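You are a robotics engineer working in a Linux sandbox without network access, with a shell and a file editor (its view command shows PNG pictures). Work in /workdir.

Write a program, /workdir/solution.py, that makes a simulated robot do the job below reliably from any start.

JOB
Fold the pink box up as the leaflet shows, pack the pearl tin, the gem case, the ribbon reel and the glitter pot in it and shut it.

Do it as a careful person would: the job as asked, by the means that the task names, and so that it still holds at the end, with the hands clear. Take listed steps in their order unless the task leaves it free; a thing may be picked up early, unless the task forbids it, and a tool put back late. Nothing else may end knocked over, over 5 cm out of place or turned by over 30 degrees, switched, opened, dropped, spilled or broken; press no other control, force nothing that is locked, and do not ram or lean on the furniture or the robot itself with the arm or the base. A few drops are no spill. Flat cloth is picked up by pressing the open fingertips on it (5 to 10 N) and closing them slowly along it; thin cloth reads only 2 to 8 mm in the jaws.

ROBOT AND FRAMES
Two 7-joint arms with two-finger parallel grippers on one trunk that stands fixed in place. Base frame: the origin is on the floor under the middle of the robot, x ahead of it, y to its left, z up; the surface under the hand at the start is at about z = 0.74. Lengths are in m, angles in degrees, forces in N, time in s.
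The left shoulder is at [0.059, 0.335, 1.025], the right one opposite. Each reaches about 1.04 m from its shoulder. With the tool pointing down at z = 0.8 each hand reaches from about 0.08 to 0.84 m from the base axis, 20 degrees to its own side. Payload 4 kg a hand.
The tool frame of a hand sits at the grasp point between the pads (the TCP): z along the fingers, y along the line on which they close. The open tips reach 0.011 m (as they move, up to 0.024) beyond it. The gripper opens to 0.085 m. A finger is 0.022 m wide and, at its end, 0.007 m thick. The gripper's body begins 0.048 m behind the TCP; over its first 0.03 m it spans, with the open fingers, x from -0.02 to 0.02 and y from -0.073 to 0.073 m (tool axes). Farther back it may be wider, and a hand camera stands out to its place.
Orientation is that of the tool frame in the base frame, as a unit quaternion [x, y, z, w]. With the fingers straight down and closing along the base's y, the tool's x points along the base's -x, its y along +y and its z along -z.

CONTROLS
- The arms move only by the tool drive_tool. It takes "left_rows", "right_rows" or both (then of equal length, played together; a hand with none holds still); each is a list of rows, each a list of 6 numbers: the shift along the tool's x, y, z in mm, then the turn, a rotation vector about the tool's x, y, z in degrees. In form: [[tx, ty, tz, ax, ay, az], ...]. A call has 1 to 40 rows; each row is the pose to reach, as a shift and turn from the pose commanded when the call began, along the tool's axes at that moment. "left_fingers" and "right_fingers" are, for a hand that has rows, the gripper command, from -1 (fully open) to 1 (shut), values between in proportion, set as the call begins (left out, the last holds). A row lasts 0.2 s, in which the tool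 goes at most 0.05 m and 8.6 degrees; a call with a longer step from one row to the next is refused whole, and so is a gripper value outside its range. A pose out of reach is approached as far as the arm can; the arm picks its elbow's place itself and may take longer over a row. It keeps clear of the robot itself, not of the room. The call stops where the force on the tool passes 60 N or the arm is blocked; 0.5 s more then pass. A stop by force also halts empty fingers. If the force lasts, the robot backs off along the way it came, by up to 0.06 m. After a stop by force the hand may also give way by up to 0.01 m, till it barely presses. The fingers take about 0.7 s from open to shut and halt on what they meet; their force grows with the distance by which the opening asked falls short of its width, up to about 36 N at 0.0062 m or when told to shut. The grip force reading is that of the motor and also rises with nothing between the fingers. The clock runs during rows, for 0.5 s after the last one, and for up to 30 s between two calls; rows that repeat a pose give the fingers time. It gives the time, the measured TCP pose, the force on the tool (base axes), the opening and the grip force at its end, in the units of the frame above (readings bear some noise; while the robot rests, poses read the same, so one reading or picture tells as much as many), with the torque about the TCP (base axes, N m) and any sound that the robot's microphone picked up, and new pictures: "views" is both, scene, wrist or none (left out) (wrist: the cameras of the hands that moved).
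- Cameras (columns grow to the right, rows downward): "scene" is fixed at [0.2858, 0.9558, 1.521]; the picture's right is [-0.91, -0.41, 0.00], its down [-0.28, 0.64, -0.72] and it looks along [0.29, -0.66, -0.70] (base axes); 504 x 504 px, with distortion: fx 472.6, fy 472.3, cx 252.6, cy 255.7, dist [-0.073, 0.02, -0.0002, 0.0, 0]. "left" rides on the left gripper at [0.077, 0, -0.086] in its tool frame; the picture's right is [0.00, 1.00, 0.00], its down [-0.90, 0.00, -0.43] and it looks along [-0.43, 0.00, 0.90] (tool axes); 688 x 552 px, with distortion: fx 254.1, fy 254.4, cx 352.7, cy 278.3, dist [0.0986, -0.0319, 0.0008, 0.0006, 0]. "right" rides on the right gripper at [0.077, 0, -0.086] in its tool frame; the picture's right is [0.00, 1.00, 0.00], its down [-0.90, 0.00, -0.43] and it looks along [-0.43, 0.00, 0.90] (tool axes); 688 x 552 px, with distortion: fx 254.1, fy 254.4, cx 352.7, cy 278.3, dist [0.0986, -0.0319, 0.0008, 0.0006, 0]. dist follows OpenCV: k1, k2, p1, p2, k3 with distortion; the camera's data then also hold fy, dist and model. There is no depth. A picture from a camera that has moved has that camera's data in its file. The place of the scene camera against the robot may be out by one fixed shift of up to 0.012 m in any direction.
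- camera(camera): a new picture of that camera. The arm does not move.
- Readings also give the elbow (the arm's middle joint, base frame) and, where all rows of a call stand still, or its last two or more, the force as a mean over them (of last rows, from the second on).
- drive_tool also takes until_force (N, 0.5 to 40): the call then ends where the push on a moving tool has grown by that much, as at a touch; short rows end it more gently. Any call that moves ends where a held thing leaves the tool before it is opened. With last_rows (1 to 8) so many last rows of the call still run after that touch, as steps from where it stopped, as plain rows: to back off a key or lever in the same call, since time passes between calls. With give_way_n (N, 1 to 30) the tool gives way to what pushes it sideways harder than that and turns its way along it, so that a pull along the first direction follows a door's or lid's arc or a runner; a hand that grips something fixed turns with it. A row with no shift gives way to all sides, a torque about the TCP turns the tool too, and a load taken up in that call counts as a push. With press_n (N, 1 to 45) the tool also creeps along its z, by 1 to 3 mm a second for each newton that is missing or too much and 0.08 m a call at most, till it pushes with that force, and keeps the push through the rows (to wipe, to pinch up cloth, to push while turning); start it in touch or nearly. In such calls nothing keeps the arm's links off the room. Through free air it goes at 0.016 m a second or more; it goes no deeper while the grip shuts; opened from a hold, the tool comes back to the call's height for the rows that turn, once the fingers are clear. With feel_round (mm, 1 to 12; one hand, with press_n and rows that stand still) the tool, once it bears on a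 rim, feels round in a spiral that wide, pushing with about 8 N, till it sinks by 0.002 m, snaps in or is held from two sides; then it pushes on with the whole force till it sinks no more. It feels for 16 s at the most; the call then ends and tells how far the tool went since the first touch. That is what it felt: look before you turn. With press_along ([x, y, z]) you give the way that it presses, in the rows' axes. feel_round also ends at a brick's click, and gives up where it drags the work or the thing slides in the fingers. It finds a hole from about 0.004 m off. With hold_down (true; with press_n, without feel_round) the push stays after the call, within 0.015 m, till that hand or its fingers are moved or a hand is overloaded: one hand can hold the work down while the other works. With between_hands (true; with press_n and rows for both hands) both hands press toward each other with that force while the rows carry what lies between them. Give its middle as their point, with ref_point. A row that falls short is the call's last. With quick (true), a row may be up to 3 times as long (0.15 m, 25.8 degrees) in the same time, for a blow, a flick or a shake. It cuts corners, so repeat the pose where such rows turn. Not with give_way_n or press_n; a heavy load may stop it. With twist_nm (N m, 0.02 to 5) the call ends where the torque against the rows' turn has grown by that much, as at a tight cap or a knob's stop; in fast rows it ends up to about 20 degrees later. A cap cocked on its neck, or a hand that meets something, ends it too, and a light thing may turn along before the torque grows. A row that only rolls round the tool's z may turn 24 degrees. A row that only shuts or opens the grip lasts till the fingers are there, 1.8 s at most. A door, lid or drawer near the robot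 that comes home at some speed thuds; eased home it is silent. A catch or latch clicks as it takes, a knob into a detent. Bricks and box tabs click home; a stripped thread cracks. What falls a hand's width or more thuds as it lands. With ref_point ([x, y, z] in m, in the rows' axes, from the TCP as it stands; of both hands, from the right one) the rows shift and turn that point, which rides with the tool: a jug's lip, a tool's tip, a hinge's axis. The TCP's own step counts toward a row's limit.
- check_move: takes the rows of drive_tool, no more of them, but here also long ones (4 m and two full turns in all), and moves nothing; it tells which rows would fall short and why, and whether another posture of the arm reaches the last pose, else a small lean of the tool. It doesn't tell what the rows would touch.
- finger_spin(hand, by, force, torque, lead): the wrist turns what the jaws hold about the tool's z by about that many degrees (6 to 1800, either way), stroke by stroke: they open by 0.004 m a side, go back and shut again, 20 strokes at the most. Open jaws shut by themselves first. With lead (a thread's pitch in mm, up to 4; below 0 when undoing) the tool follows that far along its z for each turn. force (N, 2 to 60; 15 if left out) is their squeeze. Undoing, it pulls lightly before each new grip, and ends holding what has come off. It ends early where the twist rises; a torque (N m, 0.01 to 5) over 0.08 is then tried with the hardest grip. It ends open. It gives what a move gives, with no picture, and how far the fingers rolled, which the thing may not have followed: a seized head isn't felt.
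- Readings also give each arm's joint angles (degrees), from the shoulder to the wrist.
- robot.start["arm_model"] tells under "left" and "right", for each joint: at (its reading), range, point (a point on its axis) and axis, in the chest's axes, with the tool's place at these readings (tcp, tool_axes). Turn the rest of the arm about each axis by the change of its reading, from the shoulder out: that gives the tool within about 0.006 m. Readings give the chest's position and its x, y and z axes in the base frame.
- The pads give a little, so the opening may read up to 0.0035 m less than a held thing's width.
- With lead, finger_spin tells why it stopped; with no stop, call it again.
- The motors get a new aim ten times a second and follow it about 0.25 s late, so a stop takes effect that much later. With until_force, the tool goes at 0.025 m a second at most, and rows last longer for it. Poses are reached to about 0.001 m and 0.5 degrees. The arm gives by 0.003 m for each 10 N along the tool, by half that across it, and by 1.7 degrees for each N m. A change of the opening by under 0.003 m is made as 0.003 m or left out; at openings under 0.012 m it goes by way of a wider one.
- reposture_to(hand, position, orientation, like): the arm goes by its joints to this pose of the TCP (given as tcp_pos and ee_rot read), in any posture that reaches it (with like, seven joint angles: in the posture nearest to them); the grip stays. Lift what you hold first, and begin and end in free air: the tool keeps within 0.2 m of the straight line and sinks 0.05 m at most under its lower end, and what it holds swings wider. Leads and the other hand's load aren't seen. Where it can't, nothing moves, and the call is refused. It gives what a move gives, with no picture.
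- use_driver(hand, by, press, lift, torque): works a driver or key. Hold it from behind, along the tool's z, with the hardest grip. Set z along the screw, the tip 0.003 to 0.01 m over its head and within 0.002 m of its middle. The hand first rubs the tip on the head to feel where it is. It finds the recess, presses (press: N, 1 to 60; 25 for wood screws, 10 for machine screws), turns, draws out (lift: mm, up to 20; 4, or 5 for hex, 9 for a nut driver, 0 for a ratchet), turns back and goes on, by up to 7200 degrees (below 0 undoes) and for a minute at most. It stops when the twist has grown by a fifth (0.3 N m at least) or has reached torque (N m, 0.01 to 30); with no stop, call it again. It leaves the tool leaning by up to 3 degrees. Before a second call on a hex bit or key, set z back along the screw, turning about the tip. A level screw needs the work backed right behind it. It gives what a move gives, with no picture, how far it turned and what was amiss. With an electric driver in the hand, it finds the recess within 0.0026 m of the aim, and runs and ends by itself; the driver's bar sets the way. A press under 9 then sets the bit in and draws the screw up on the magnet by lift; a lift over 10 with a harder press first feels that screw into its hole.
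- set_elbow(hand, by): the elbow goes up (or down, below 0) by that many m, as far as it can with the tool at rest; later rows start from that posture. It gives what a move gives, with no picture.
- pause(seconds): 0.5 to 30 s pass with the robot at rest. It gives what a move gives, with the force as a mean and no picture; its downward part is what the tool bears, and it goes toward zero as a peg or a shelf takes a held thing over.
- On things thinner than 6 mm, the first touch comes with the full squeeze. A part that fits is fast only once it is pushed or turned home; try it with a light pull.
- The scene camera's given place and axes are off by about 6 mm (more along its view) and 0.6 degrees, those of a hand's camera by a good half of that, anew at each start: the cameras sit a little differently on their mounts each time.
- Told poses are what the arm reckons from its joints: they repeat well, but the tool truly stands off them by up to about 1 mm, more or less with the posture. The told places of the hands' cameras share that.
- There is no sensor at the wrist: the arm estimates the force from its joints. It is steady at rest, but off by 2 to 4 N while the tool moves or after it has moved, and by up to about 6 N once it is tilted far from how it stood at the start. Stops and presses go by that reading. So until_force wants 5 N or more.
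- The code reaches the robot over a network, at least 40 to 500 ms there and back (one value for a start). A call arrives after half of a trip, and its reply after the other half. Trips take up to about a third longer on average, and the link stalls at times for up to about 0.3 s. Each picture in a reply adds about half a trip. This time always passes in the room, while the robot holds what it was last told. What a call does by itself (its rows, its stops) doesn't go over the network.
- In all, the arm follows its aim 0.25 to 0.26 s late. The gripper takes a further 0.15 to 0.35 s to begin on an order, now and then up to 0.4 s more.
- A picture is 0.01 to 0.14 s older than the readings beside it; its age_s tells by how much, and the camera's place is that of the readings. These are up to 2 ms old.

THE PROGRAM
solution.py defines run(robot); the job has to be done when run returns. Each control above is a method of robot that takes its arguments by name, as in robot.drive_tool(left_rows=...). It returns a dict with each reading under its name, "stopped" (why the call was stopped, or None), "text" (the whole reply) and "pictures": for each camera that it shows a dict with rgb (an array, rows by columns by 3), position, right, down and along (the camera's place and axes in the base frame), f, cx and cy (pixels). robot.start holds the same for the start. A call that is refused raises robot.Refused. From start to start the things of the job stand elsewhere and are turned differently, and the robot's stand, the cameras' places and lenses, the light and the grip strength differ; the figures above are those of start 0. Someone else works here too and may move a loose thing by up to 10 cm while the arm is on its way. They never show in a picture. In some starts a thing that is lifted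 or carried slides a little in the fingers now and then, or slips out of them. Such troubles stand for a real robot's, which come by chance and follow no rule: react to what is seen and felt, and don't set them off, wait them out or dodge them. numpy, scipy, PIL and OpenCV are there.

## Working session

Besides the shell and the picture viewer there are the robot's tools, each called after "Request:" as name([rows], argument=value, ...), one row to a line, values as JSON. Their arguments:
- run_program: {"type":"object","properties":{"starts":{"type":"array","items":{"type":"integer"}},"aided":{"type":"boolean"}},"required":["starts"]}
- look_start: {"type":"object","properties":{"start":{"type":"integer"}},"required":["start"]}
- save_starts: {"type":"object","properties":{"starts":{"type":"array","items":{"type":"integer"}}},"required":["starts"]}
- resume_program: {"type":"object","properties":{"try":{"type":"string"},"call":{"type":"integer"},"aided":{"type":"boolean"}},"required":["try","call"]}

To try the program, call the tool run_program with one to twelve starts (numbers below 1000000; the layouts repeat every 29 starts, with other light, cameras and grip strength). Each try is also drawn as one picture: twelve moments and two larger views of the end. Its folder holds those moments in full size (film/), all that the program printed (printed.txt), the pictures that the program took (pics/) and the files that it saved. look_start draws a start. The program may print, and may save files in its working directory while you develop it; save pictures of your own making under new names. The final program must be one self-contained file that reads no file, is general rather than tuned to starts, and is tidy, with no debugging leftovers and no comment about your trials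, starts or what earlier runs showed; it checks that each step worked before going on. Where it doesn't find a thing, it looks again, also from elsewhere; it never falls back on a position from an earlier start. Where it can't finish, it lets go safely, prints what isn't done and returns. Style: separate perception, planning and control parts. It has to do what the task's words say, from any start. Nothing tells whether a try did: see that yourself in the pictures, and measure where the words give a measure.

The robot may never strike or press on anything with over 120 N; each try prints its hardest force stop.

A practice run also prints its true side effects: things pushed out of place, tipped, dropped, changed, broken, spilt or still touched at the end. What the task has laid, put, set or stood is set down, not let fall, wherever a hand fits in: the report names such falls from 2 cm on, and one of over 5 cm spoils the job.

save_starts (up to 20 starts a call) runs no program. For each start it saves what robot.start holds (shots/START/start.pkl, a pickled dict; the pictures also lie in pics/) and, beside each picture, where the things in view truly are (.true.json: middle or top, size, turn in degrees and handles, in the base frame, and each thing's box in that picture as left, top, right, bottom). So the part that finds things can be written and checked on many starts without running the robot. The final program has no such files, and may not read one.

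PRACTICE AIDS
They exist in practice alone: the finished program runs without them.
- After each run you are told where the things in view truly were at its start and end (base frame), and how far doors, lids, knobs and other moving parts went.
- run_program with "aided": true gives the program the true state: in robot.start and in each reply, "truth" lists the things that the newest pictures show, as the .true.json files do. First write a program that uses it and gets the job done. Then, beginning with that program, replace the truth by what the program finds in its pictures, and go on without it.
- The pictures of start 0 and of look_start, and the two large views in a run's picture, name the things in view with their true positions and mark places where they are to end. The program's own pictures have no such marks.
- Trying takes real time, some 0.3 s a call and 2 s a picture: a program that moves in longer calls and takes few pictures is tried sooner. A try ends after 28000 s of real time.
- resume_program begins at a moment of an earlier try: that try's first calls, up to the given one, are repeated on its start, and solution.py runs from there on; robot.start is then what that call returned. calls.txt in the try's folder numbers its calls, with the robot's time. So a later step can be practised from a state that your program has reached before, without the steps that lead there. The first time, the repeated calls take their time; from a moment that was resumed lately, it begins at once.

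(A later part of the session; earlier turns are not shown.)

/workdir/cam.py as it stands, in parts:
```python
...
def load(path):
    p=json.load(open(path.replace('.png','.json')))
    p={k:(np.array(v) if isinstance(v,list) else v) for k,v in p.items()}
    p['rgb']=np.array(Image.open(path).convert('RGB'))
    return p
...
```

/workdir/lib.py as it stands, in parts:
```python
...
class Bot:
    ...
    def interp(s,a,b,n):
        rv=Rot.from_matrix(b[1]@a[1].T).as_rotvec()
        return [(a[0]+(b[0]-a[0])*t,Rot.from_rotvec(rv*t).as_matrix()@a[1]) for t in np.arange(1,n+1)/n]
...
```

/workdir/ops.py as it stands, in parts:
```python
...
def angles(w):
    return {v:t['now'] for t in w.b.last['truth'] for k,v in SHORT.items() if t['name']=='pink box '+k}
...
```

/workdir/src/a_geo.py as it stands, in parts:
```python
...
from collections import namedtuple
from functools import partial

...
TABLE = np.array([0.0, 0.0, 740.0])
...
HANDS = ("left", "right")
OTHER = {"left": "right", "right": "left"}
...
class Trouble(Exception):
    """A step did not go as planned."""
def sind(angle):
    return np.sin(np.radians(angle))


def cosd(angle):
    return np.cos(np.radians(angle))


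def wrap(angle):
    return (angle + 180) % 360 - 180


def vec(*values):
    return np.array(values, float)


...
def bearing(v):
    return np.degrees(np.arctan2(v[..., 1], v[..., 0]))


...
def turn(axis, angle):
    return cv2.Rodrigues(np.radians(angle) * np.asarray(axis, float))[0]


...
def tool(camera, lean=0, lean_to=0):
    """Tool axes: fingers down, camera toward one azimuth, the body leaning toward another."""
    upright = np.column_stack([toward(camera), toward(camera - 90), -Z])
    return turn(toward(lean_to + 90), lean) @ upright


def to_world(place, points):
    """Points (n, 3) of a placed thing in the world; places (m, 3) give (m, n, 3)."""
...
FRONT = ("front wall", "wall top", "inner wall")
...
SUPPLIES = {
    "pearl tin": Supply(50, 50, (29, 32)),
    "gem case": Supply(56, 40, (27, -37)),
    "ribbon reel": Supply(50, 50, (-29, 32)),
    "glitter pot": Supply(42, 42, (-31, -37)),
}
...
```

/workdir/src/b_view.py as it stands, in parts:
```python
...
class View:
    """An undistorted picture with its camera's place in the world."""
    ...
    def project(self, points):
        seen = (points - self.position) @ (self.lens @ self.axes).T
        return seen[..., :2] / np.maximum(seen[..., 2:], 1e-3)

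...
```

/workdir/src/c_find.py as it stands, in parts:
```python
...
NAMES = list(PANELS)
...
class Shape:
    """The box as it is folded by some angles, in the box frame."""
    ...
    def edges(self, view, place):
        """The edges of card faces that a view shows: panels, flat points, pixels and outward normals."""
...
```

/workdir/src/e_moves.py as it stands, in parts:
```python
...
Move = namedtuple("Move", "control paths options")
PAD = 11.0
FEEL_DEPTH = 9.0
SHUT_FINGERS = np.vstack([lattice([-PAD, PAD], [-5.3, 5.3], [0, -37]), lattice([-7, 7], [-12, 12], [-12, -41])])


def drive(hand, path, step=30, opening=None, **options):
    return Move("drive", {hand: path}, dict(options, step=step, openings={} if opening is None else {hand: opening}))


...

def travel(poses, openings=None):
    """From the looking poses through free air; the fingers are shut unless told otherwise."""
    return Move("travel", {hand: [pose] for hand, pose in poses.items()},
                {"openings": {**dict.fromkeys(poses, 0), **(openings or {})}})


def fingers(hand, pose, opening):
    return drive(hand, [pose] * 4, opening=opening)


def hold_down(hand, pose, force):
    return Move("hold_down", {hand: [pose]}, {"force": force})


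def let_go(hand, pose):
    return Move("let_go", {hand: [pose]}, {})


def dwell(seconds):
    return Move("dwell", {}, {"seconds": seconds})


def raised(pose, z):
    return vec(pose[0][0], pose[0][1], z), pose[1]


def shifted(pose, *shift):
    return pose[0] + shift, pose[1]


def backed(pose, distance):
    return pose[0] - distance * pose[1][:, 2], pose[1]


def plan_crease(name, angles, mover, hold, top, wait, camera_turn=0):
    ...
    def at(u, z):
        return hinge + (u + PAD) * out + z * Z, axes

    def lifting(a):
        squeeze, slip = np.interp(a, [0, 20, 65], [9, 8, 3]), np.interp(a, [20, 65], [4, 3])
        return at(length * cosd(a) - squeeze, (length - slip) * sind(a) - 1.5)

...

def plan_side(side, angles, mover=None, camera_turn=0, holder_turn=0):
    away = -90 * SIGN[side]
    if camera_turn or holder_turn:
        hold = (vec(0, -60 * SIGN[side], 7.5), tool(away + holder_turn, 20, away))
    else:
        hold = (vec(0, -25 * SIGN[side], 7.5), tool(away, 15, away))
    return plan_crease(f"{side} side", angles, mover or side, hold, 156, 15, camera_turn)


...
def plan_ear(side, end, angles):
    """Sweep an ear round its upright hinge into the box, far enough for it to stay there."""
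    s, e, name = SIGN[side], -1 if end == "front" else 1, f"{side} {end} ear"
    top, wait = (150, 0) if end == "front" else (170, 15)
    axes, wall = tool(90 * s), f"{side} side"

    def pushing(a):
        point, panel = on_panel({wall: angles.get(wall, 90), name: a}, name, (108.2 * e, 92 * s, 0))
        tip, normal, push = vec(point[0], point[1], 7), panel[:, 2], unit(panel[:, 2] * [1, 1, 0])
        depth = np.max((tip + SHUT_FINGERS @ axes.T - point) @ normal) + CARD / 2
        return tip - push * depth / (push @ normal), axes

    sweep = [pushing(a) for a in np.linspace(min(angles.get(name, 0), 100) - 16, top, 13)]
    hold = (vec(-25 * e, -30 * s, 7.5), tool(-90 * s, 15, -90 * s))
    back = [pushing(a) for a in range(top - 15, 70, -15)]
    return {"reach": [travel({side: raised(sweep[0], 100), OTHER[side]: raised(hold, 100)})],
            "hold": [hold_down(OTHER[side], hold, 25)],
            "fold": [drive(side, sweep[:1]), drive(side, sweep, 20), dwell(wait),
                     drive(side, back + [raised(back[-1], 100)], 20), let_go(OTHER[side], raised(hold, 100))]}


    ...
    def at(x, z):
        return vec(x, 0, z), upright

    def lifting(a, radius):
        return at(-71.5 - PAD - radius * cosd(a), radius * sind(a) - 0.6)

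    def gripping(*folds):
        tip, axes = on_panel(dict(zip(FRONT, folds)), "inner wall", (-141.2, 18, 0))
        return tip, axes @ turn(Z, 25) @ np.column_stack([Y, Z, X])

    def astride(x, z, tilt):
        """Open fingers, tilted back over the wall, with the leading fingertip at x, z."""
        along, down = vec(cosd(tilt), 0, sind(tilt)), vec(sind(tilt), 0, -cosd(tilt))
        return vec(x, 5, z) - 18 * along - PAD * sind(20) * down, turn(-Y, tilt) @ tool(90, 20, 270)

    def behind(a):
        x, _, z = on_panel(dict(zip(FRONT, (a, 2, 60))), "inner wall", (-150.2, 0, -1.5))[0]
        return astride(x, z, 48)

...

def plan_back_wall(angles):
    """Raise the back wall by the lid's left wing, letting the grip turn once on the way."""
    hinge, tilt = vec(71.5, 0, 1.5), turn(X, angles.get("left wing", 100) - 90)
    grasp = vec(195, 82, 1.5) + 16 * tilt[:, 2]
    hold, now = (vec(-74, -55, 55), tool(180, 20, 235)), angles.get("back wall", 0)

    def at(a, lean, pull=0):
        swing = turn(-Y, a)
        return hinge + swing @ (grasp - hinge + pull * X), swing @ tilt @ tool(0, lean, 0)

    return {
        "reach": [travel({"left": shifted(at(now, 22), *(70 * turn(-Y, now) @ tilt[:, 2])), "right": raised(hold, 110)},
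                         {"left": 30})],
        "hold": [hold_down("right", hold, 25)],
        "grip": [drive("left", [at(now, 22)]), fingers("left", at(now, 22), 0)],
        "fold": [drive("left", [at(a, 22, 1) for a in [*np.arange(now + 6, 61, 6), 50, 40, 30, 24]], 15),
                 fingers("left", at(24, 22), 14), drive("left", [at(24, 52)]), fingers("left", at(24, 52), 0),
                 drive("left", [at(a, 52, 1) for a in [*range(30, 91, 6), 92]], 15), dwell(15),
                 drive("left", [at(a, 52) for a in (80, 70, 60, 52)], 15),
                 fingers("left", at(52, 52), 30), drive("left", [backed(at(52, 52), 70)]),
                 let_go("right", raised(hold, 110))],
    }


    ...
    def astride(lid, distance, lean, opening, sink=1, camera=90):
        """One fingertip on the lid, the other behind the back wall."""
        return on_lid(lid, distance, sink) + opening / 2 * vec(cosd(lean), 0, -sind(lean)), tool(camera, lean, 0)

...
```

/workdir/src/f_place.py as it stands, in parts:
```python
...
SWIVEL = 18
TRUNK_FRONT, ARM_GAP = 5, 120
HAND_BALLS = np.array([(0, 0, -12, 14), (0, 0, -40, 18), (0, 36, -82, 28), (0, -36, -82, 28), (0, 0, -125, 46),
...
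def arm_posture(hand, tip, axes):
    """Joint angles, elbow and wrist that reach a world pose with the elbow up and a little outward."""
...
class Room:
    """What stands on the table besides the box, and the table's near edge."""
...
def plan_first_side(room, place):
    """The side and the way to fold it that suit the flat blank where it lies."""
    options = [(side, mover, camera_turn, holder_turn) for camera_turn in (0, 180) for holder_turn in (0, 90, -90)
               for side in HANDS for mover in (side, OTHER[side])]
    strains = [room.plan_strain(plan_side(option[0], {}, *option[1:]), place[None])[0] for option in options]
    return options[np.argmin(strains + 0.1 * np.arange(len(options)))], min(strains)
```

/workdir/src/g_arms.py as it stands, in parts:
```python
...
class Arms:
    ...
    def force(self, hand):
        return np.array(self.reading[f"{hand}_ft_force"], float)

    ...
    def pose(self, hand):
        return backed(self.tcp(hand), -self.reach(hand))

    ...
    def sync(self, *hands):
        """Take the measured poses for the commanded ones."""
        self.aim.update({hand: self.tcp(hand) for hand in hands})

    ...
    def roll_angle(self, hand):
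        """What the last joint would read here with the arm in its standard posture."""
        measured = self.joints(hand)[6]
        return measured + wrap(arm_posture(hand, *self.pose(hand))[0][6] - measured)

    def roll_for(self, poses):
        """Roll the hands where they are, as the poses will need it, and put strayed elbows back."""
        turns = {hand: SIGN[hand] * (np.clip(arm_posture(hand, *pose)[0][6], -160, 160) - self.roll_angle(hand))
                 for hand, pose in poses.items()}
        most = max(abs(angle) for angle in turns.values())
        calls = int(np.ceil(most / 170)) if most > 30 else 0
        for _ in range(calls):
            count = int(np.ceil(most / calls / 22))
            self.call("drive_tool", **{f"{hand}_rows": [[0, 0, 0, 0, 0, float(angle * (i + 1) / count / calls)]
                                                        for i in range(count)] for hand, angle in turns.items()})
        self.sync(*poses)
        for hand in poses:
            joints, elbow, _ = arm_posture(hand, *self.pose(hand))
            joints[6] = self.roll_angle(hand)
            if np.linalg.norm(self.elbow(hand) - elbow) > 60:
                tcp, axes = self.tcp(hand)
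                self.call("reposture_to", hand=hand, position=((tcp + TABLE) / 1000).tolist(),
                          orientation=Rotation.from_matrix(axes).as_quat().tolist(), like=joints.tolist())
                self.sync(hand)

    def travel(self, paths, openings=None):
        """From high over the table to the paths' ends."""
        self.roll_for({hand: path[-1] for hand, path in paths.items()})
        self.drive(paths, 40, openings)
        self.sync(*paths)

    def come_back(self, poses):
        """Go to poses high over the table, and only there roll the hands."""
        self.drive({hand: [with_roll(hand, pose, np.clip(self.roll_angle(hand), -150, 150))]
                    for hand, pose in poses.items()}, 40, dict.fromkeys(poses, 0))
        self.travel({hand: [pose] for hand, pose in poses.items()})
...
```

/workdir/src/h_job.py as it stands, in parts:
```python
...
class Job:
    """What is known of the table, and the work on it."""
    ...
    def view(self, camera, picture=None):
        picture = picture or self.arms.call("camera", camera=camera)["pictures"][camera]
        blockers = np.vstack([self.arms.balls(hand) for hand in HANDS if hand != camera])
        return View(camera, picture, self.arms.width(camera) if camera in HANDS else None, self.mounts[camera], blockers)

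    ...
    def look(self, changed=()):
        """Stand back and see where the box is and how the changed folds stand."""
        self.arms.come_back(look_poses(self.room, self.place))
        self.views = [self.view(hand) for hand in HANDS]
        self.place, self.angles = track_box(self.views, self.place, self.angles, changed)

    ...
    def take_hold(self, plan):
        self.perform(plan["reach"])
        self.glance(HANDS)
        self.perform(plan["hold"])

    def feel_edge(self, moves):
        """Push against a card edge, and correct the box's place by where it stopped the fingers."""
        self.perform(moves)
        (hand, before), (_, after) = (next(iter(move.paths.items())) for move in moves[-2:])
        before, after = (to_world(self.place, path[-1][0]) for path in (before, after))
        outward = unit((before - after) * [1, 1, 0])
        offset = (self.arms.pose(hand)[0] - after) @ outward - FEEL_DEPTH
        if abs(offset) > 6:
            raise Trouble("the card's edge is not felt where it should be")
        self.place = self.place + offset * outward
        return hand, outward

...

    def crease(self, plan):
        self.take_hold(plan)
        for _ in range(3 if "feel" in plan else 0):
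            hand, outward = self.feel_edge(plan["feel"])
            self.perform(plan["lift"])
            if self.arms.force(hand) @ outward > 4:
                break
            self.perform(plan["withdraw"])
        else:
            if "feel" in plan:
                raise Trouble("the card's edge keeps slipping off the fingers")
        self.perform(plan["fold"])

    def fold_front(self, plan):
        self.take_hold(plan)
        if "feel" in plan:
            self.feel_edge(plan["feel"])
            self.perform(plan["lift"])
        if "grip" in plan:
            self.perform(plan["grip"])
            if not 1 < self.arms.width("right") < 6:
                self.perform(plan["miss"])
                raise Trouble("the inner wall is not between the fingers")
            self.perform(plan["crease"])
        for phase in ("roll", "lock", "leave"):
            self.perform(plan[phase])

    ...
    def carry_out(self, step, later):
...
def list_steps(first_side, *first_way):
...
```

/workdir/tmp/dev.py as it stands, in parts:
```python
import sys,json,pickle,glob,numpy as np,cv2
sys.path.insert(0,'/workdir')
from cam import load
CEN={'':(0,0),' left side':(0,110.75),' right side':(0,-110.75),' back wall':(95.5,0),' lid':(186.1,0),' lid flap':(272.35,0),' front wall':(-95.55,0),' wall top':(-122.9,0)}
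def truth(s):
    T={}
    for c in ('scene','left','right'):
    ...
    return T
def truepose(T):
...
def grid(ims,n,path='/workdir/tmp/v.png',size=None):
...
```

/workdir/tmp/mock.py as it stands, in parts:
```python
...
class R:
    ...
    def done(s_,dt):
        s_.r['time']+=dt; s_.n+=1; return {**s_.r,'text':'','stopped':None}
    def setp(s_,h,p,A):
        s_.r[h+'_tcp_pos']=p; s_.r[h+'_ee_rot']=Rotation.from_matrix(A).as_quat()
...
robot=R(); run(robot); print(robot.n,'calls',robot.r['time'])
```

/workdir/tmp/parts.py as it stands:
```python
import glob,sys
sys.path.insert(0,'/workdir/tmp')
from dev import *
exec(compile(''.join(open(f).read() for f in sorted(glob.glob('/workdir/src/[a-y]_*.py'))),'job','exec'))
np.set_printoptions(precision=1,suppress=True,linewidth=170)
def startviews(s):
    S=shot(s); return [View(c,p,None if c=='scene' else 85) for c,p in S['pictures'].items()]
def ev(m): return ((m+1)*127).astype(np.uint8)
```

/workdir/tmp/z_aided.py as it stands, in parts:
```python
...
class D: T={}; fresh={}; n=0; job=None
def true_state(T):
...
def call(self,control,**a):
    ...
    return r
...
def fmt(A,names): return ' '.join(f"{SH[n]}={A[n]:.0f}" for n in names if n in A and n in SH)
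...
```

View /workdir/runs/059_start9/film.png

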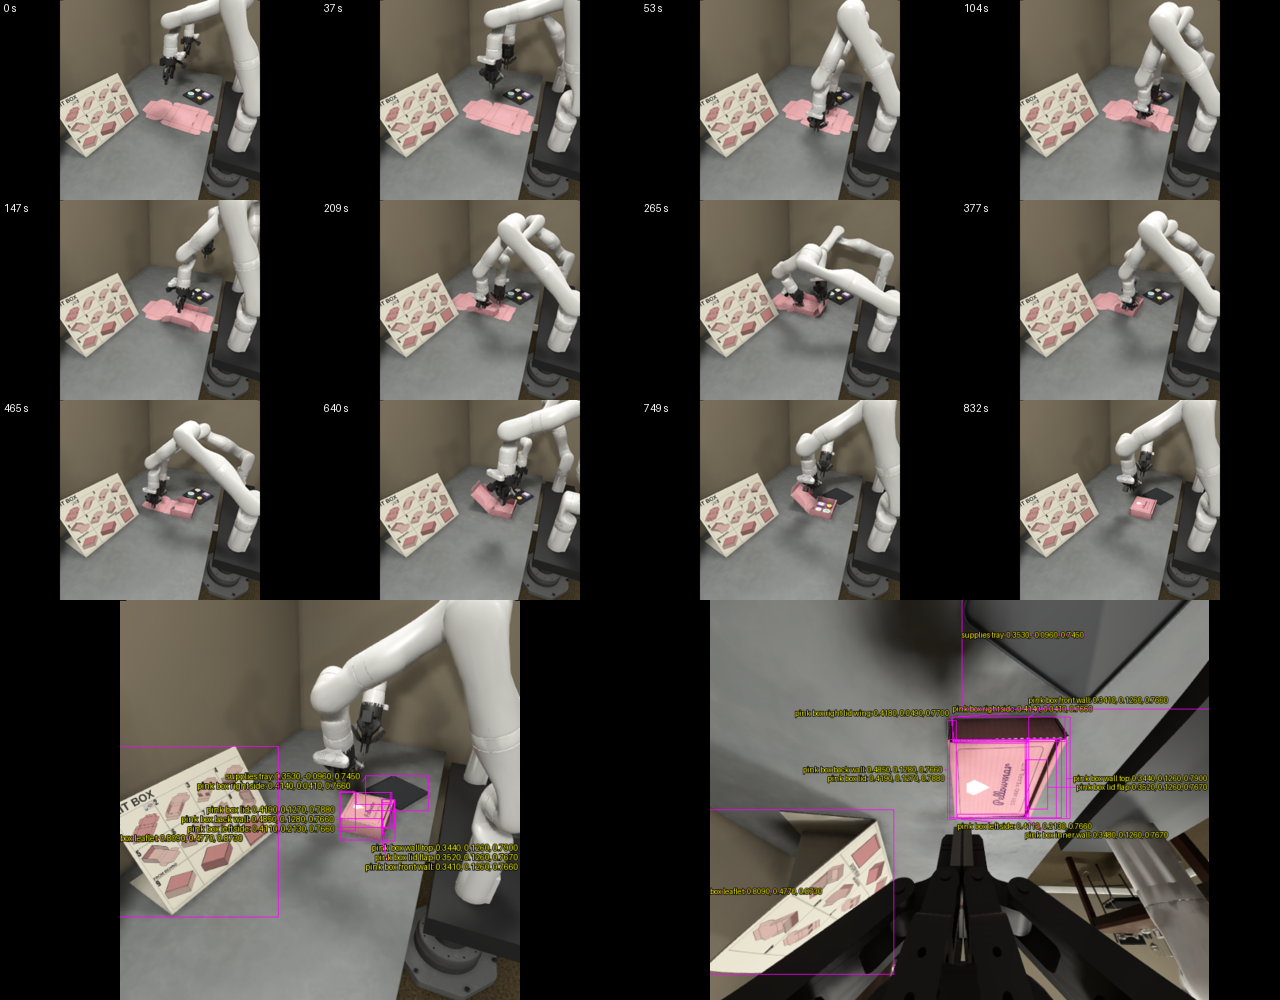

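```bash
cd /workdir; python3 - <<'E'
s=open('src/e_moves.py').read()
old=s[s.index('    def lifting(a):\n        squeeze, slip'):s.index('def plan_side')]
new='''    def lifting(a, squeeze):
        return at(length * cosd(a) - np.interp(a, [0, 15, 40], [squeeze, squeeze - 1, 6]), (length - 4) * sind(a) - 1.5)

    over = [at(radius * cosd(a) - 2 * sind(a), 1.5 + radius * sind(a) + 0.5 * cosd(a))
            for a in [*range(100, top - 4, 10), top]]
    now = angles.get(name, 0)
    outside = length * max(cosd(now), 0) + 12
    rising = [at(length * cosd(a) - 4, min(length * sind(a) - 8, radius))
              for a in np.arange(45 if now < 18 else now, 66, 5)]
    plan = {"reach": [travel({mover: at(outside, 100), holder: raised(hold, 100)})],
            "hold": [hold_down(holder, hold, 40)]}
    if now < 18:
        plan["feel"] = [drive(mover, [at(outside, 15), at(outside - 2, -2)]),
                        drive(mover, [at(outside - 12 - FEEL_DEPTH, -2)], 5)]
        for phase, squeeze in zip(LIFTS, (13, 16, 19)):
            plan[phase] = [drive(mover, [lifting(a, squeeze) for a in (0, 0, 2, 4, 6, 8, 10, 13, 16, 20, 25, 30, 35, 40)], 5)]
        plan["withdraw"] = [drive(mover, [at(outside + 2, 35)])]
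    else:
        plan["hold"].append(drive(mover, [at(outside, min(length * sind(now) - 10, radius))]))
    plan["fold"] = [drive(mover, rising + [at(3, radius + 4)] + over, 10), dwell(wait),
                    drive(mover, over[-2::-1] + [at(12, radius + 4), at(32, radius + 4), at(32, 100)]),
                    let_go(holder, raised(hold, 100))]
    return plan


'''
s=s.replace(old,new)
s=s.replace('FEEL_DEPTH = 9.0\n','FEEL_DEPTH = 9.0\nLIFTS = ("lift", "lift harder", "lift hardest")\n')
s=s.replace('vec(point[0], point[1], 7), panel','vec(point[0], point[1], 13), panel')
s=s.replace('hold_down(OTHER[side], hold, 25)','hold_down(OTHER[side], hold, 32)')
s=s.replace('mover or side, hold, 156, 15','mover or side, hold, 152, 15')
s=s.replace('''def dwell(seconds):''','''def straighten(hand, pose):
    return Move("straighten", {hand: [pose]}, {})


def dwell(seconds):''')
old=s[s.index('''    return {
        "reach": [travel({"left": raised(hold, 100), "right": at(-195, 100)})],'''):s.index('def plan_back_wall')]
new='''    aside, over = (vec(-210, 0, 90), tool(90)), astride(-136, 122, 20)
    wall, _, inner = (angles.get(name, 0) for name in FRONT)
    first = over if inner > 30 else aside if wall > 10 else at(-195, 100)
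    plan = {"reach": [travel({"left": raised(hold, 100), "right": first})], "hold": [hold_down("left", hold, 35)]}
    if inner <= 30 and wall <= 10:
        plan["feel"] = [drive("right", [at(-194, 15), at(-192, -0.6)]),
                        drive("right", [at(-182.5 + FEEL_DEPTH, -0.6)], 5)]
        plan["lift"] = [drive("right", [lifting(a, 93) for a in (4, 9, 14, 19)]
                              + [lifting(12, 94), lifting(5, 96), at(-186, 6), at(-190, 5), at(-190, -0.6)]
                              + [lifting(0, 93)] * 2 + [lifting(a, 94) for a in range(5, 61, 5)], 10),
                        drive("right", [at(-156, 70), at(-186, 40), at(-206, 40)], 15),
                        straighten("right", aside)]
    if inner <= 30:
        plan["grip"] = [drive("right", [shifted(scoop, *shift) for shift in
                                        ((-40, 0, 10), (-35, 0, -6), (-10, 0, -6), (0, 0, 0))], 20, opening=85),
                        fingers("right", gripping(45, 0, 0), 0)]
        plan["miss"] = [fingers("right", gripping(45, 0, 0), 60),
                        drive("right", [backed(gripping(45, 0, 0), 60), aside])]
        plan["crease"] = [drive("right", [gripping(*folds) for folds in
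                                          ((35, 10, 20), (20, 18, 55), (6, 22, 97), (25, 15, 65), (50, 10, 50))], 10),
                          fingers("right", gripping(50, 10, 50), 40),
                          drive("right", [backed(gripping(50, 10, 50), 55)], 20),
                          straighten("right", over)]
    plan["roll"] = [drive("right", [over, astride(-163, 54, 48)], opening=36),
                    drive("right", [behind(a) for a in (20, 35, 50, 65, 78)], 10),
                    drive("right", [astride(*via) for via in rolling], 4),
                    fingers("right", pinch, 0)]
    plan["lock"] = [let_go("left", raised(hold, 100)), drive("left", [raised(ridge, 95)]),
                    hold_down("left", ridge, 35),
                    fingers("right", pinch, 22), fingers("right", pinch, 0)]
    plan["leave"] = [fingers("right", raised(pinch, 24), 40), drive("right", [raised(pinch, 110)]),
                     let_go("left", raised(ridge, 110))]
    return plan


'''
s=s.replace(old,new)
open('src/e_moves.py','w').write(s)

s=open('src/g_arms.py').read()
old=s[s.index('        self.sync(*poses)\n        for hand in poses:\n            joints, elbow'):s.index('    def travel')]
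new='''        self.sync(*poses)
        for hand in poses:
            self.restore_elbow(hand)

    def restore_elbow(self, hand):
        joints, elbow, _ = arm_posture(hand, *self.pose(hand))
        joints[6] = self.roll_angle(hand)
        if np.linalg.norm(self.elbow(hand) - elbow) > 60:
            tcp, axes = self.tcp(hand)
            with suppress(Trouble):
                self.call("reposture_to", hand=hand, position=((tcp + TABLE) / 1000).tolist(),
                          orientation=Rotation.from_matrix(axes).as_quat().tolist(), like=joints.tolist())
            self.sync(hand)

    def straighten(self, paths):
        """Go to a pose in free air and put a strayed elbow back there."""
        self.drive(paths)
        self.restore_elbow(*paths)

'''
s=s.replace(old,new)
open('src/g_arms.py','w').write(s)
s=open('src/a_geo.py').read()
s=s.replace('from functools','from contextlib import suppress\nfrom functools')
open('src/a_geo.py','w').write(s)
s=open('src/f_place.py').read()
s=s.replace('TRUNK_FRONT, ARM_GAP = 5, 120','TRUNK_FRONT, ARM_GAP = 30, 120')
open('src/f_place.py','w').write(s)
s=open('src/h_job.py').read()
old=s[s.index('    def crease(self'):s.index('    def fold_front')]
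new='''    def lift_edge(self, plan):
        for phase in LIFTS:
            hand, outward = self.feel_edge(plan["feel"])
            self.perform(plan[phase])
            if self.arms.force(hand) @ outward > 4:
                return
            self.perform(plan["withdraw"])
        raise Trouble("the card's edge keeps slipping off the fingers")

    def crease(self, plan):
        self.take_hold(plan)
        if "feel" in plan:
            self.lift_edge(plan)
        self.perform(plan["fold"])

'''
s=s.replace(old,new)
open('src/h_job.py','w').write(s)
E
cat > tmp/z_phys.py <<'E'
LAY=pickle.load(open('/workdir/tmp/layouts.pkl','rb'))
def record(*a,**k): pass
def quick(robot):
    job=Job(robot); D.job=job
    for t in robot.start.get('truth') or []: D.T[t['name']]=t
    job.view('scene'); job.place,job.angles=true_state(D.T)
    tr=D.T.get('supplies tray'); c=np.mean([D.T[n]['centre'][:2] for n in SUPPLIES],0)*1000 if tr is None else 1000*np.array(tr['centre'][:2])
    L=min((LAY[k] for k in range(29)),key=lambda l:np.linalg.norm(l['tray'][:2]-c)); job.room=Room(L['tray'],L['easel'],max(L['edge'],195))
    job.glance=lambda hands:None
    return job
_perform=Job.perform
def perform(self,moves,place=None):
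    for m in moves:
        _perform(self,[m],place)
        if D.watch and m.control=='drive' and len(next(iter(m.paths.values())))>=10:
            p,A=true_state(D.T); print('   ',fmt(A,D.watch),'F',*[np.round(self.arms.force(h)@turn(Z,p[2])).astype(int) for h in HANDS],np.round(p-self.place).astype(int))
Job.perform=perform
def run(robot):
    job=quick(robot); job.look(); S=list_steps(*plan_first_side(job.room,job.place)[0])
    order=[S[i] for i in(0,1,2,3,7,8,9)]
    for i,st in enumerate(order):
        D.watch=list(st.leaves); job.carry_out(st,order[i+1:])
E
python3 build.py tmp/z_aided.py tmp/z_phys.py; python3 tmp/mock.py 7 | tail -18
```

```text
1529 lines
13 [381. 155.  12.] []
54 [381. 155.  12.] ['right side']
96 [381. 155.  12.] ['left side']
118 [486.  80.  -3.] []
139 [486.  80.  -3.] ['left front ear']
160 [486.  80.  -3.] ['right front ear']
231 [486.  80.  -3.] ['front wall', 'wall top', 'inner wall']
265 [486.  80.  -3.] ['left back ear']
298 [486.  80.  -3.] ['right back ear']
328 [486.  80.  -3.] ['left wing']
358 [486.  80.  -3.] ['right wing']
379 [396. 125.   2.] []
405 [396. 125.   2.] ['flap']
461 [396. 125.   2.] ['back wall']
568 [396. 125.   2.] ['packed']
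629 [396. 125.   2.] ['lid', 'back wall', 'flap']
294 calls 629.0000000000003
```

Request:
run_program(starts=[14,7,1], aided=true)

```text
start 14: the program ran to its end; ended at 416 s after 178 calls; force stops 0; side effects: none; picture: runs/060_start14/film.png
truly, at the start (base frame, m): pink box middle [0.478, 0.159, 0.741], turned -92.0 degrees; pearl tin middle [0.501, -0.055, 0.754], turned -104.0 degrees; pink box inside top [0.479, 0.159, 0.743], turned -92.0 degrees; gem case middle [0.481, -0.137, 0.754], turned -104.0 degrees; ribbon reel middle [0.42, -0.034, 0.754], turned -104.0 degrees; glitter pot middle [0.399, -0.116, 0.754], turned -104.0 degrees; pink box left side middle [0.481, 0.27, 0.741], turned to 0.0 degrees (shut 90.0, open 0.0); pink box back wall middle [0.573, 0.157, 0.741], turned to -0.0 degrees (shut 90.0, open 0.0); pink box left back ear middle [0.576, 0.267, 0.741], turned to 0.0 degrees (shut 90.0, open 0.0); pink box front wall middle [0.382, 0.162, 0.741], turned to -0.0 degrees (shut 90.0, open 0.0); pink box left front ear middle [0.383, 0.273, 0.741], turned to -0.0 degrees (shut 90.0, open 0.0); pink box wall top middle [0.354, 0.163, 0.741], turned to -0.0 degrees (shut 90.0, open 0.0); pink box right side middle [0.474, 0.049, 0.741], turned to 0.0 degrees (shut 90.0, open 0.0); pink box lid middle [0.664, 0.154, 0.741], turned to 0.0 degrees (shut 90.0, open 0.0); pink box left lid wing middle [0.67, 0.254, 0.741], turned to 0.0 degrees (shut 90.0, open 0.0); pink box right back ear middle [0.57, 0.046, 0.741], turned to 0.0 degrees (shut 90.0, open 0.0)
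truly, at the end (base frame, m): pink box middle [0.412, 0.18, 0.742], turned -90.0 degrees; pearl tin middle [0.501, -0.055, 0.754], turned -104.0 degrees; pink box inside top [0.414, 0.18, 0.743], turned -90.0 degrees; gem case middle [0.481, -0.137, 0.754], turned -104.0 degrees; ribbon reel middle [0.42, -0.034, 0.754], turned -104.0 degrees; glitter pot middle [0.399, -0.116, 0.754], turned -104.0 degrees; pink box left back ear middle [0.507, 0.275, 0.765], turned to -13.8 degrees (shut 90.0, open 0.0); pink box right back ear middle [0.507, 0.084, 0.765], turned to -13.2 degrees (shut 90.0, open 0.0); pink box right side middle [0.412, 0.09, 0.766], turned to 83.3 degrees (shut 90.0, open 0.0); pink box left side middle [0.413, 0.269, 0.766], turned to 83.0 degrees (shut 90.0, open 0.0); pink box right front ear middle [0.338, 0.119, 0.769], turned to 77.4 degrees (shut 90.0, open 0.0); pink box left front ear middle [0.337, 0.241, 0.769], turned to 75.0 degrees (shut 90.0, open 0.0); pink box left lid wing middle [0.602, 0.258, 0.759], turned to 101.8 degrees (shut 90.0, open 0.0); pink box right lid wing middle [0.602, 0.101, 0.759], turned to 101.8 degrees (shut 90.0, open 0.0); pink box back wall middle [0.508, 0.18, 0.742], turned to -0.0 degrees (shut 90.0, open 0.0); supplies tray middle [0.45, -0.086, 0.745], turned -104.0 degrees
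truly, parts that move: pink box left side turns from 90 (shut) to 0 (open) degrees: 0 at the start, 0 to 147 on the way, 83 at the end; pink box back wall turns from 90 (shut) to 0 (open) degrees: -0 at the start, -0.3 to 0.2 on the way, -0 at the end; pink box left back ear turns from 90 (shut) to 0 (open) degrees: 0 at the start, -29.3 to 0.1 on the way, -13.8 at the end; pink box front wall turns from 90 (shut) to 0 (open) degrees: -0 at the start, -0 to 0.2 on the way, 0.1 at the end; pink box left front ear turns from 90 (shut) to 0 (open) degrees: -0 at the start, -29.4 to 145.9 on the way, 75 at the end; pink box wall top turns from 90 (shut) to 0 (open) degrees: -0 at the start, -0 to -0 on the way, 0 at the end; pink box right side turns from 90 (shut) to 0 (open) degrees: 0 at the start, 0 to 146.5 on the way, 83.3 at the end; pink box lid turns from 90 (shut) to 0 (open) degrees: 0 at the start, -0.1 to 0.2 on the way, 0 at the end
21s [478 159  -2]  
    LS=37 F [ 1 14  4] [ -8 -10  39] [1 0 0]
    LS=142 F [-5 10 17] [-7 -9 39] [1 0 0]
68s [479 160  -2] LS=88 LFE=-14 LBE=-14 
109s [434 189   3]  
    RS=32 F [-7  3 41] [  0 -12   2] [1 0 0]
    RS=141 F [-6  3 41] [ -2 -10  14] [1 0 0]
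154s [435 190   3] RS=87 RFE=-13 RBE=-13 
    LFE=146 F [-1 -2 -1] [-6 -6 31] [2 2 0]
188s [436 191   4] LFE=75 
    RFE=150 F [-5  0 33] [0 2 0] [0 0 0]
216s [436 191   4] RFE=78 
255s [423 176  -1]  
    LW=4 F [-2  1 -1] [-10  -7  39] [2 0 0]
    LW=37 F [ 3 11  1] [-10  -7  38] [3 0 0]
    LW=172 F [-1  0  5] [-10  -7  38] [3 0 0]
    LW=102 F [-1  0 -1] [-9 -6 38] [3 0 0]
301s [425 177  -1] LW=102 
339s [410 177   0]  
    RW=30 F [-13   4  39] [  1 -10   2] [2 1 0]
    RW=172 F [-13   4  39] [2 2 5] [2 1 0]
    RW=102 F [-12   4  39] [1 1 0] [3 1 0]
377s [412 178   0] RW=102 
    FLAP=42 F [ 9 -1  1] [-10 -10  39] [-1  4  0]
414s [412 180   0] FLAP=49

start 7: the program ran to its end; ended at 338 s after 176 calls; force stops 1, the hardest at 60 N; side effects: none; picture: runs/060_start7/film.png
truly, at the start (base frame, m): pink box middle [0.381, 0.155, 0.741], turned -78.0 degrees; pearl tin middle [0.496, -0.22, 0.754], turned 160.0 degrees; pink box inside top [0.383, 0.156, 0.743], turned -78.0 degrees; gem case middle [0.417, -0.191, 0.754], turned 160.0 degrees; ribbon reel middle [0.525, -0.141, 0.754], turned 160.0 degrees; glitter pot middle [0.446, -0.112, 0.754], turned 160.0 degrees; pink box back wall middle [0.475, 0.176, 0.741], turned to -0.0 degrees (shut 90.0, open 0.0); pink box right lid wing middle [0.588, 0.098, 0.741], turned to 0.0 degrees (shut 90.0, open 0.0); pink box right back ear middle [0.498, 0.068, 0.741], turned to 0.0 degrees (shut 90.0, open 0.0); pink box lid middle [0.563, 0.196, 0.741], turned to 0.0 degrees (shut 90.0, open 0.0); pink box lid flap middle [0.647, 0.214, 0.741], turned to 0.0 degrees (shut 90.0, open 0.0); pink box right side middle [0.405, 0.047, 0.741], turned to 0.0 degrees (shut 90.0,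 open 0.0); supplies tray middle [0.471, -0.166, 0.745], turned 160.0 degrees; pink box left lid wing middle [0.545, 0.294, 0.741], turned to 0.0 degrees (shut 90.0, open 0.0); pink box left back ear middle [0.45, 0.284, 0.741], turned to 0.0 degrees (shut 90.0, open 0.0); pink box left side middle [0.357, 0.264, 0.741], turned to 0.0 degrees (shut 90.0, open 0.0)
truly, at the end (base frame, m): pink box middle [0.421, 0.177, 0.742], turned -92.0 degrees; pearl tin middle [0.496, -0.22, 0.754], turned 160.0 degrees; pink box inside top [0.422, 0.177, 0.743], turned -92.0 degrees; gem case middle [0.417, -0.191, 0.754], turned 160.0 degrees; ribbon reel middle [0.525, -0.141, 0.754], turned 160.0 degrees; glitter pot middle [0.446, -0.112, 0.754], turned 160.0 degrees; pink box left back ear middle [0.518, 0.271, 0.764], turned to -20.2 degrees (shut 90.0, open 0.0); pink box right back ear middle [0.511, 0.078, 0.765], turned to -13.8 degrees (shut 90.0, open 0.0); pink box left side middle [0.424, 0.266, 0.766], turned to 84.4 degrees (shut 90.0, open 0.0); pink box right side middle [0.417, 0.088, 0.766], turned to 83.6 degrees (shut 90.0, open 0.0); pink box right front ear middle [0.344, 0.119, 0.769], turned to 78.3 degrees (shut 90.0, open 0.0); pink box left front ear middle [0.347, 0.241, 0.768], turned to 74.4 degrees (shut 90.0, open 0.0); pink box left lid wing middle [0.613, 0.248, 0.759], turned to 101.2 degrees (shut 90.0, open 0.0); pink box right lid wing middle [0.607, 0.091, 0.759], turned to 101.2 degrees (shut 90.0, open 0.0); pink box back wall middle [0.516, 0.173, 0.742], turned to -0.0 degrees (shut 90.0, open 0.0); pink box lid middle [0.607, 0.17, 0.742], turned to 0.0 degrees (shut 90.0, open 0.0)
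truly, parts that move: pink box back wall turns from 90 (shut) to 0 (open) degrees: -0 at the start, -0.2 to 0.2 on the way, -0 at the end; pink box right lid wing turns from 90 (shut) to 0 (open) degrees: 0 at the start, 0 to 172 on the way, 101.2 at the end; pink box right back ear turns from 90 (shut) to 0 (open) degrees: 0 at the start, -29.3 to 0.1 on the way, -13.8 at the end; pink box lid turns from 90 (shut) to 0 (open) degrees: 0 at the start, -0.1 to 0.2 on the way, 0 at the end; pink box lid flap turns from 90 (shut) to 0 (open) degrees: 0 at the start, 0 to 99.9 on the way, 48.3 at the end; pink box right side turns from 90 (shut) to 0 (open) degrees: 0 at the start, 0 to 147 on the way, 83.6 at the end; pink box left lid wing turns from 90 (shut) to 0 (open) degrees: 0 at the start, 0 to 172 on the way, 101.2 at the end; pink box left back ear turns from 90 (shut) to 0 (open) degrees: 0 at the start, -40.8 to 0.1 on the way, -20.2 at the end
22s [381 155  12]  
    RS=32 F [-2  4 40] [  0 -14   1] [0 0 0]
    RS=142 F [-1  4 40] [ -3 -12  12] [0 0 0]
63s [382 156  12] RS=88 RFE=-14 RBE=-14 
fold up the left side: stopped in row 4 (left hand): the force on the tool passed its limit at 60 N (the readings are from after the stop)
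84s [382 157  12] LS=0 
    LS=35 F [ 3 16  4] [-8 -9 39] [1 0 0]
    LS=143 F [ 2 13 17] [-8 -8 40] [1 0 0]
129s [383 157  13] LS=89 LFE=-20 LBE=-20 
161s [488  68  -2]  
    LFE=148 F [-1  2  0] [-6 -6 31] [2 1 0]
187s [489  69  -2] LFE=74 
    RFE=149 F [-9  7 32] [ 2  1 -2] [1 0 0]
213s [490  69  -2] RFE=78 
    LW=31 F [ 1 13 -1] [-11  -8  38] [4 1 0]
    LW=172 F [1 7 4] [-11  -8  39] [4 1 0]
    LW=101 F [1 2 0] [-10  -7  38] [5 1 0]
244s [493  70  -2] LW=101 
    RW=31 F [-13   9  38] [  2 -10  -3] [3 0 0]
    RW=172 F [-13   8  38] [ 4 -1  2] [3 0 0]
    RW=101 F [-13   8  39] [ 1  0 -2] [3 0 0]
274s [495  70  -2] RW=101 
308s [420 175  -2]  
    FLAP=41 F [12  2  3] [ -8 -11  38] [-1  4  0]
338s [421 177  -2] FLAP=48

start 1: the program ran to its end; ended at 361 s after 161 calls; force stops 0; side effects: none; picture: runs/060_start1/film.png
truly, at the start (base frame, m): pink box middle [0.53, 0.141, 0.741], turned -12.0 degrees; pearl tin middle [0.534, -0.214, 0.754], turned 71.0 degrees; pink box inside top [0.53, 0.142, 0.743], turned -12.0 degrees; gem case middle [0.561, -0.134, 0.754], turned 71.0 degrees; ribbon reel middle [0.613, -0.241, 0.754], turned 71.0 degrees; glitter pot middle [0.64, -0.162, 0.754], turned 71.0 degrees; pink box back wall middle [0.55, 0.234, 0.741], turned to -0.0 degrees (shut 90.0, open 0.0); pink box left back ear middle [0.442, 0.257, 0.741], turned to 0.0 degrees (shut 90.0, open 0.0); pink box left side middle [0.422, 0.164, 0.741], turned to 0.0 degrees (shut 90.0, open 0.0); supplies tray middle [0.587, -0.188, 0.745], turned 71.0 degrees; pink box lid middle [0.57, 0.323, 0.741], turned to 0.0 degrees (shut 90.0, open 0.0); pink box left lid wing middle [0.473, 0.347, 0.741], turned to 0.0 degrees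 (shut 90.0, open 0.0); pink box right back ear middle [0.658, 0.21, 0.741], turned to 0.0 degrees (shut 90.0, open 0.0); pink box front wall middle [0.509, 0.047, 0.741], turned to -0.0 degrees (shut 90.0, open 0.0); pink box right side middle [0.638, 0.117, 0.741], turned to 0.0 degrees (shut 90.0, open 0.0); pink box left front ear middle [0.401, 0.069, 0.741], turned to -0.0 degrees (shut 90.0, open 0.0)
truly, at the end (base frame, m): pink box middle [0.417, 0.161, 0.742], turned -92.0 degrees; pearl tin middle [0.534, -0.214, 0.754], turned 71.0 degrees; pink box inside top [0.419, 0.161, 0.743], turned -92.0 degrees; gem case middle [0.561, -0.134, 0.754], turned 71.0 degrees; ribbon reel middle [0.613, -0.241, 0.754], turned 71.0 degrees; glitter pot middle [0.64, -0.162, 0.754], turned 71.0 degrees; pink box left back ear middle [0.514, 0.255, 0.765], turned to -15.8 degrees (shut 90.0, open 0.0); pink box right back ear middle [0.51, 0.066, 0.765], turned to -5.4 degrees (shut 90.0, open 0.0); pink box left side middle [0.42, 0.25, 0.766], turned to 83.7 degrees (shut 90.0, open 0.0); pink box right side middle [0.415, 0.071, 0.765], turned to 80.9 degrees (shut 90.0, open 0.0); pink box left front ear middle [0.344, 0.224, 0.768], turned to 76.2 degrees (shut 90.0, open 0.0); pink box right front ear middle [0.34, 0.101, 0.77], turned to 75.5 degrees (shut 90.0, open 0.0); pink box left lid wing middle [0.609, 0.234, 0.759], turned to 101.6 degrees (shut 90.0, open 0.0); pink box right lid wing middle [0.604, 0.077, 0.759], turned to 101.3 degrees (shut 90.0, open 0.0); pink box back wall middle [0.513, 0.159, 0.742], turned to -0.0 degrees (shut 90.0, open 0.0); pink box lid middle [0.604, 0.156, 0.741], turned to 0.0 degrees (shut 90.0, open 0.0)
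truly, parts that move: pink box back wall turns from 90 (shut) to 0 (open) degrees: -0 at the start, -0.2 to 0.2 on the way, -0 at the end; pink box left back ear turns from 90 (shut) to 0 (open) degrees: 0 at the start, -33.1 to 0.1 on the way, -15.8 at the end; pink box left side turns from 90 (shut) to 0 (open) degrees: 0 at the start, 0 to 147.9 on the way, 83.7 at the end; pink box lid turns from 90 (shut) to 0 (open) degrees: 0 at the start, 0 to 0.2 on the way, 0 at the end; pink box left lid wing turns from 90 (shut) to 0 (open) degrees: 0 at the start, 0 to 172 on the way, 101.6 at the end; pink box right back ear turns from 90 (shut) to 0 (open) degrees: 0 at the start, -17.1 to 0 on the way, -5.4 at the end; pink box front wall turns from 90 (shut) to 0 (open) degrees: -0 at the start, -0 to 0.1 on the way, 0.1 at the end; pink box right side turns from 90 (shut) to 0 (open) degrees: 0 at the start, 0 to 142.2 on the way, 80.9 at the end
20s [530 141  78]  
    RS=40 F [  2 -10   2] [-9  7 39] [0 4 0]
    RS=139 F [ 0 -5  9] [-9  7 38] [0 4 0]
78s [530 143  78] RS=85 
116s [485  82  -2]  
    LS=35 F [ 1 15  3] [ -8 -11  39] [1 1 0]
    LS=142 F [-2 10 13] [ -8 -11  38] [1 1 0]
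159s [486  83  -2] LS=88 LFE=-16 LBE=-16 
    LFE=148 F [-1 -1 -1] [-8 -7 32] [1 1 0]
183s [487  84  -2] LFE=76 
    RFE=148 F [-8  4 33] [-1  2  1] [ 1 -1  0]
210s [488  83  -2] RFE=76 
    LW=5 F [ 0  0 -2] [-13  -9  38] [2 0 0]
    LW=37 F [ 0 10  1] [-13  -9  38] [2 0 0]
    LW=172 F [0 2 5] [-13  -9  39] [3 0 0]
    LW=102 F [ 0  1 -1] [-13  -8  39] [3 0 0]
254s [490  84  -2] LW=102 
290s [415 159  -2]  
    RW=30 F [-12   5  38] [  0 -11   1] [2 0 0]
    RW=171 F [-12   5  38] [1 1 5] [2 0 0]
    RW=101 F [-12   5  38] [0 0 1] [2 0 0]
324s [416 160  -2] RW=101 
    FLAP=40 F [10  0  1] [-11 -10  39] [0 3 1]
360s [417 161  -2] FLAP=48
```

```bash
cd /workdir; python3 - <<'E'
s=open('src/e_moves.py').read()
s=s.replace('''[drive(mover, [at(outside, 15), at(outside - 2, -2)]),
                        drive(mover, [at(outside - 12 - FEEL_DEPTH, -2)], 5)]''','''[drive(mover, [at(outside, 15), at(outside, 7)]),
                        drive(mover, [at(outside - 2, -2), at(outside - 12 - FEEL_DEPTH, -2)], 4)]''')
s=s.replace('''[drive("right", [at(-194, 15), at(-192, -0.6)]),
                        drive("right", [at(-182.5 + FEEL_DEPTH, -0.6)], 5)]''','''[drive("right", [at(-194, 15), at(-194, 7)]),
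                        drive("right", [at(-192, -0.6), at(-182.5 + FEEL_DEPTH, -0.6)], 4)]''')
s=s.replace('zip(LIFTS, (13, 16, 19))','zip(LIFTS, (14, 17, 20))')
open('src/e_moves.py','w').write(s)
s=open('src/h_job.py').read()
s=s.replace('''        (hand, before), (_, after) = (next(iter(move.paths.items())) for move in moves[-2:])
        before, after = (to_world(self.place, path[-1][0]) for path in (before, after))
''','''        (hand, path), = moves[-1].paths.items()
        before, after = (to_world(self.place, tip) for tip, _ in path[-2:])
''')
open('src/h_job.py','w').write(s)
E
cat >> tmp/parts.py <<'E'
TN={n:'pink box '+n.replace('wing','lid wing').replace('flap','lid flap') for n in NAMES[1:]}
SHN={n:''.join(w[0] for w in n.split()).upper() if ' ' in n else n.upper() for n in NAMES[1:]}
def true_state(T):
    A={n:T[t]['now'] for n,t in TN.items() if t in T}
    b=T['pink box']; h=b['yaw']+90
    ax=[np.array(T[n]['axis'])*k for n,k in(('pink box left side',1),('pink box right side',-1)) if n in T]
    if ax: h=h+wrap(bearing(ax[0])-h)/2
    return vec(1000*b['centre'][0],1000*b['centre'][1],wrap(h)),A
def rec(path):
    r=pickle.load(open(path,'rb'))
    r['V']=[View(v['camera'],{**v['picture'],'rgb':cv2.imdecode(v['picture']['rgb'],1)},v['opening'],v['mount'],v['blockers']) for v in r['views']]
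    r['tp'],r['tA']=true_state(r['T']); return r
def overlay(view,place,angles,color=(0,255,0)):
    im=np.clip(view.rgb,0,255).astype(np.uint8).copy()
    for p in Shape(angles).edges(view,place)[2]: cv2.circle(im,(int(p[0]*16),int(p[1]*16)),14,color,-1,cv2.LINE_AA,4)
    return im
def crop(im,view,place,w=440,h=330,at=(50,0,20)):
    u,v=view.project(to_world(place,vec(*at))); u=int(np.clip(u-w/2,0,im.shape[1]-w)); v=int(np.clip(v-h/2,0,im.shape[0]-h)); return im[v:v+h,u:u+w]
E
ls runs/059_start2/*.pkl | sed 's/.*rec//;s/.pkl//' | tr '\n' ' '
python3 - <<'E'
exec(open('/workdir/tmp/parts.py').read())
ims=[]
for n in (7,11,13,17,25,27):
    r=rec(glob.glob(f'/workdir/runs/059_start2/rec{n:03d}*')[0])
    for v in r['V']: ims.append(crop(overlay(v,r['tp'],r['tA']),v,r['tp'],400,290))
grid(ims,4)
E
```

```text
001_look 002_glance 003_look 004_glance 005_look 006_glance 007_look 008_glance 009_look 010_glance 011_look 012_glance 013_look 014_glance 015_look 016_glance 017_look 018_glance 019_look 020_glance 021_look 022_glance 023_look 024_glance 025_look 026_glance 027_look 028_supply 029_supply 030_supply 031_supply 032_supply 033_supply 034_supply 035_supply 036_look 037_glance 038_look 
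```

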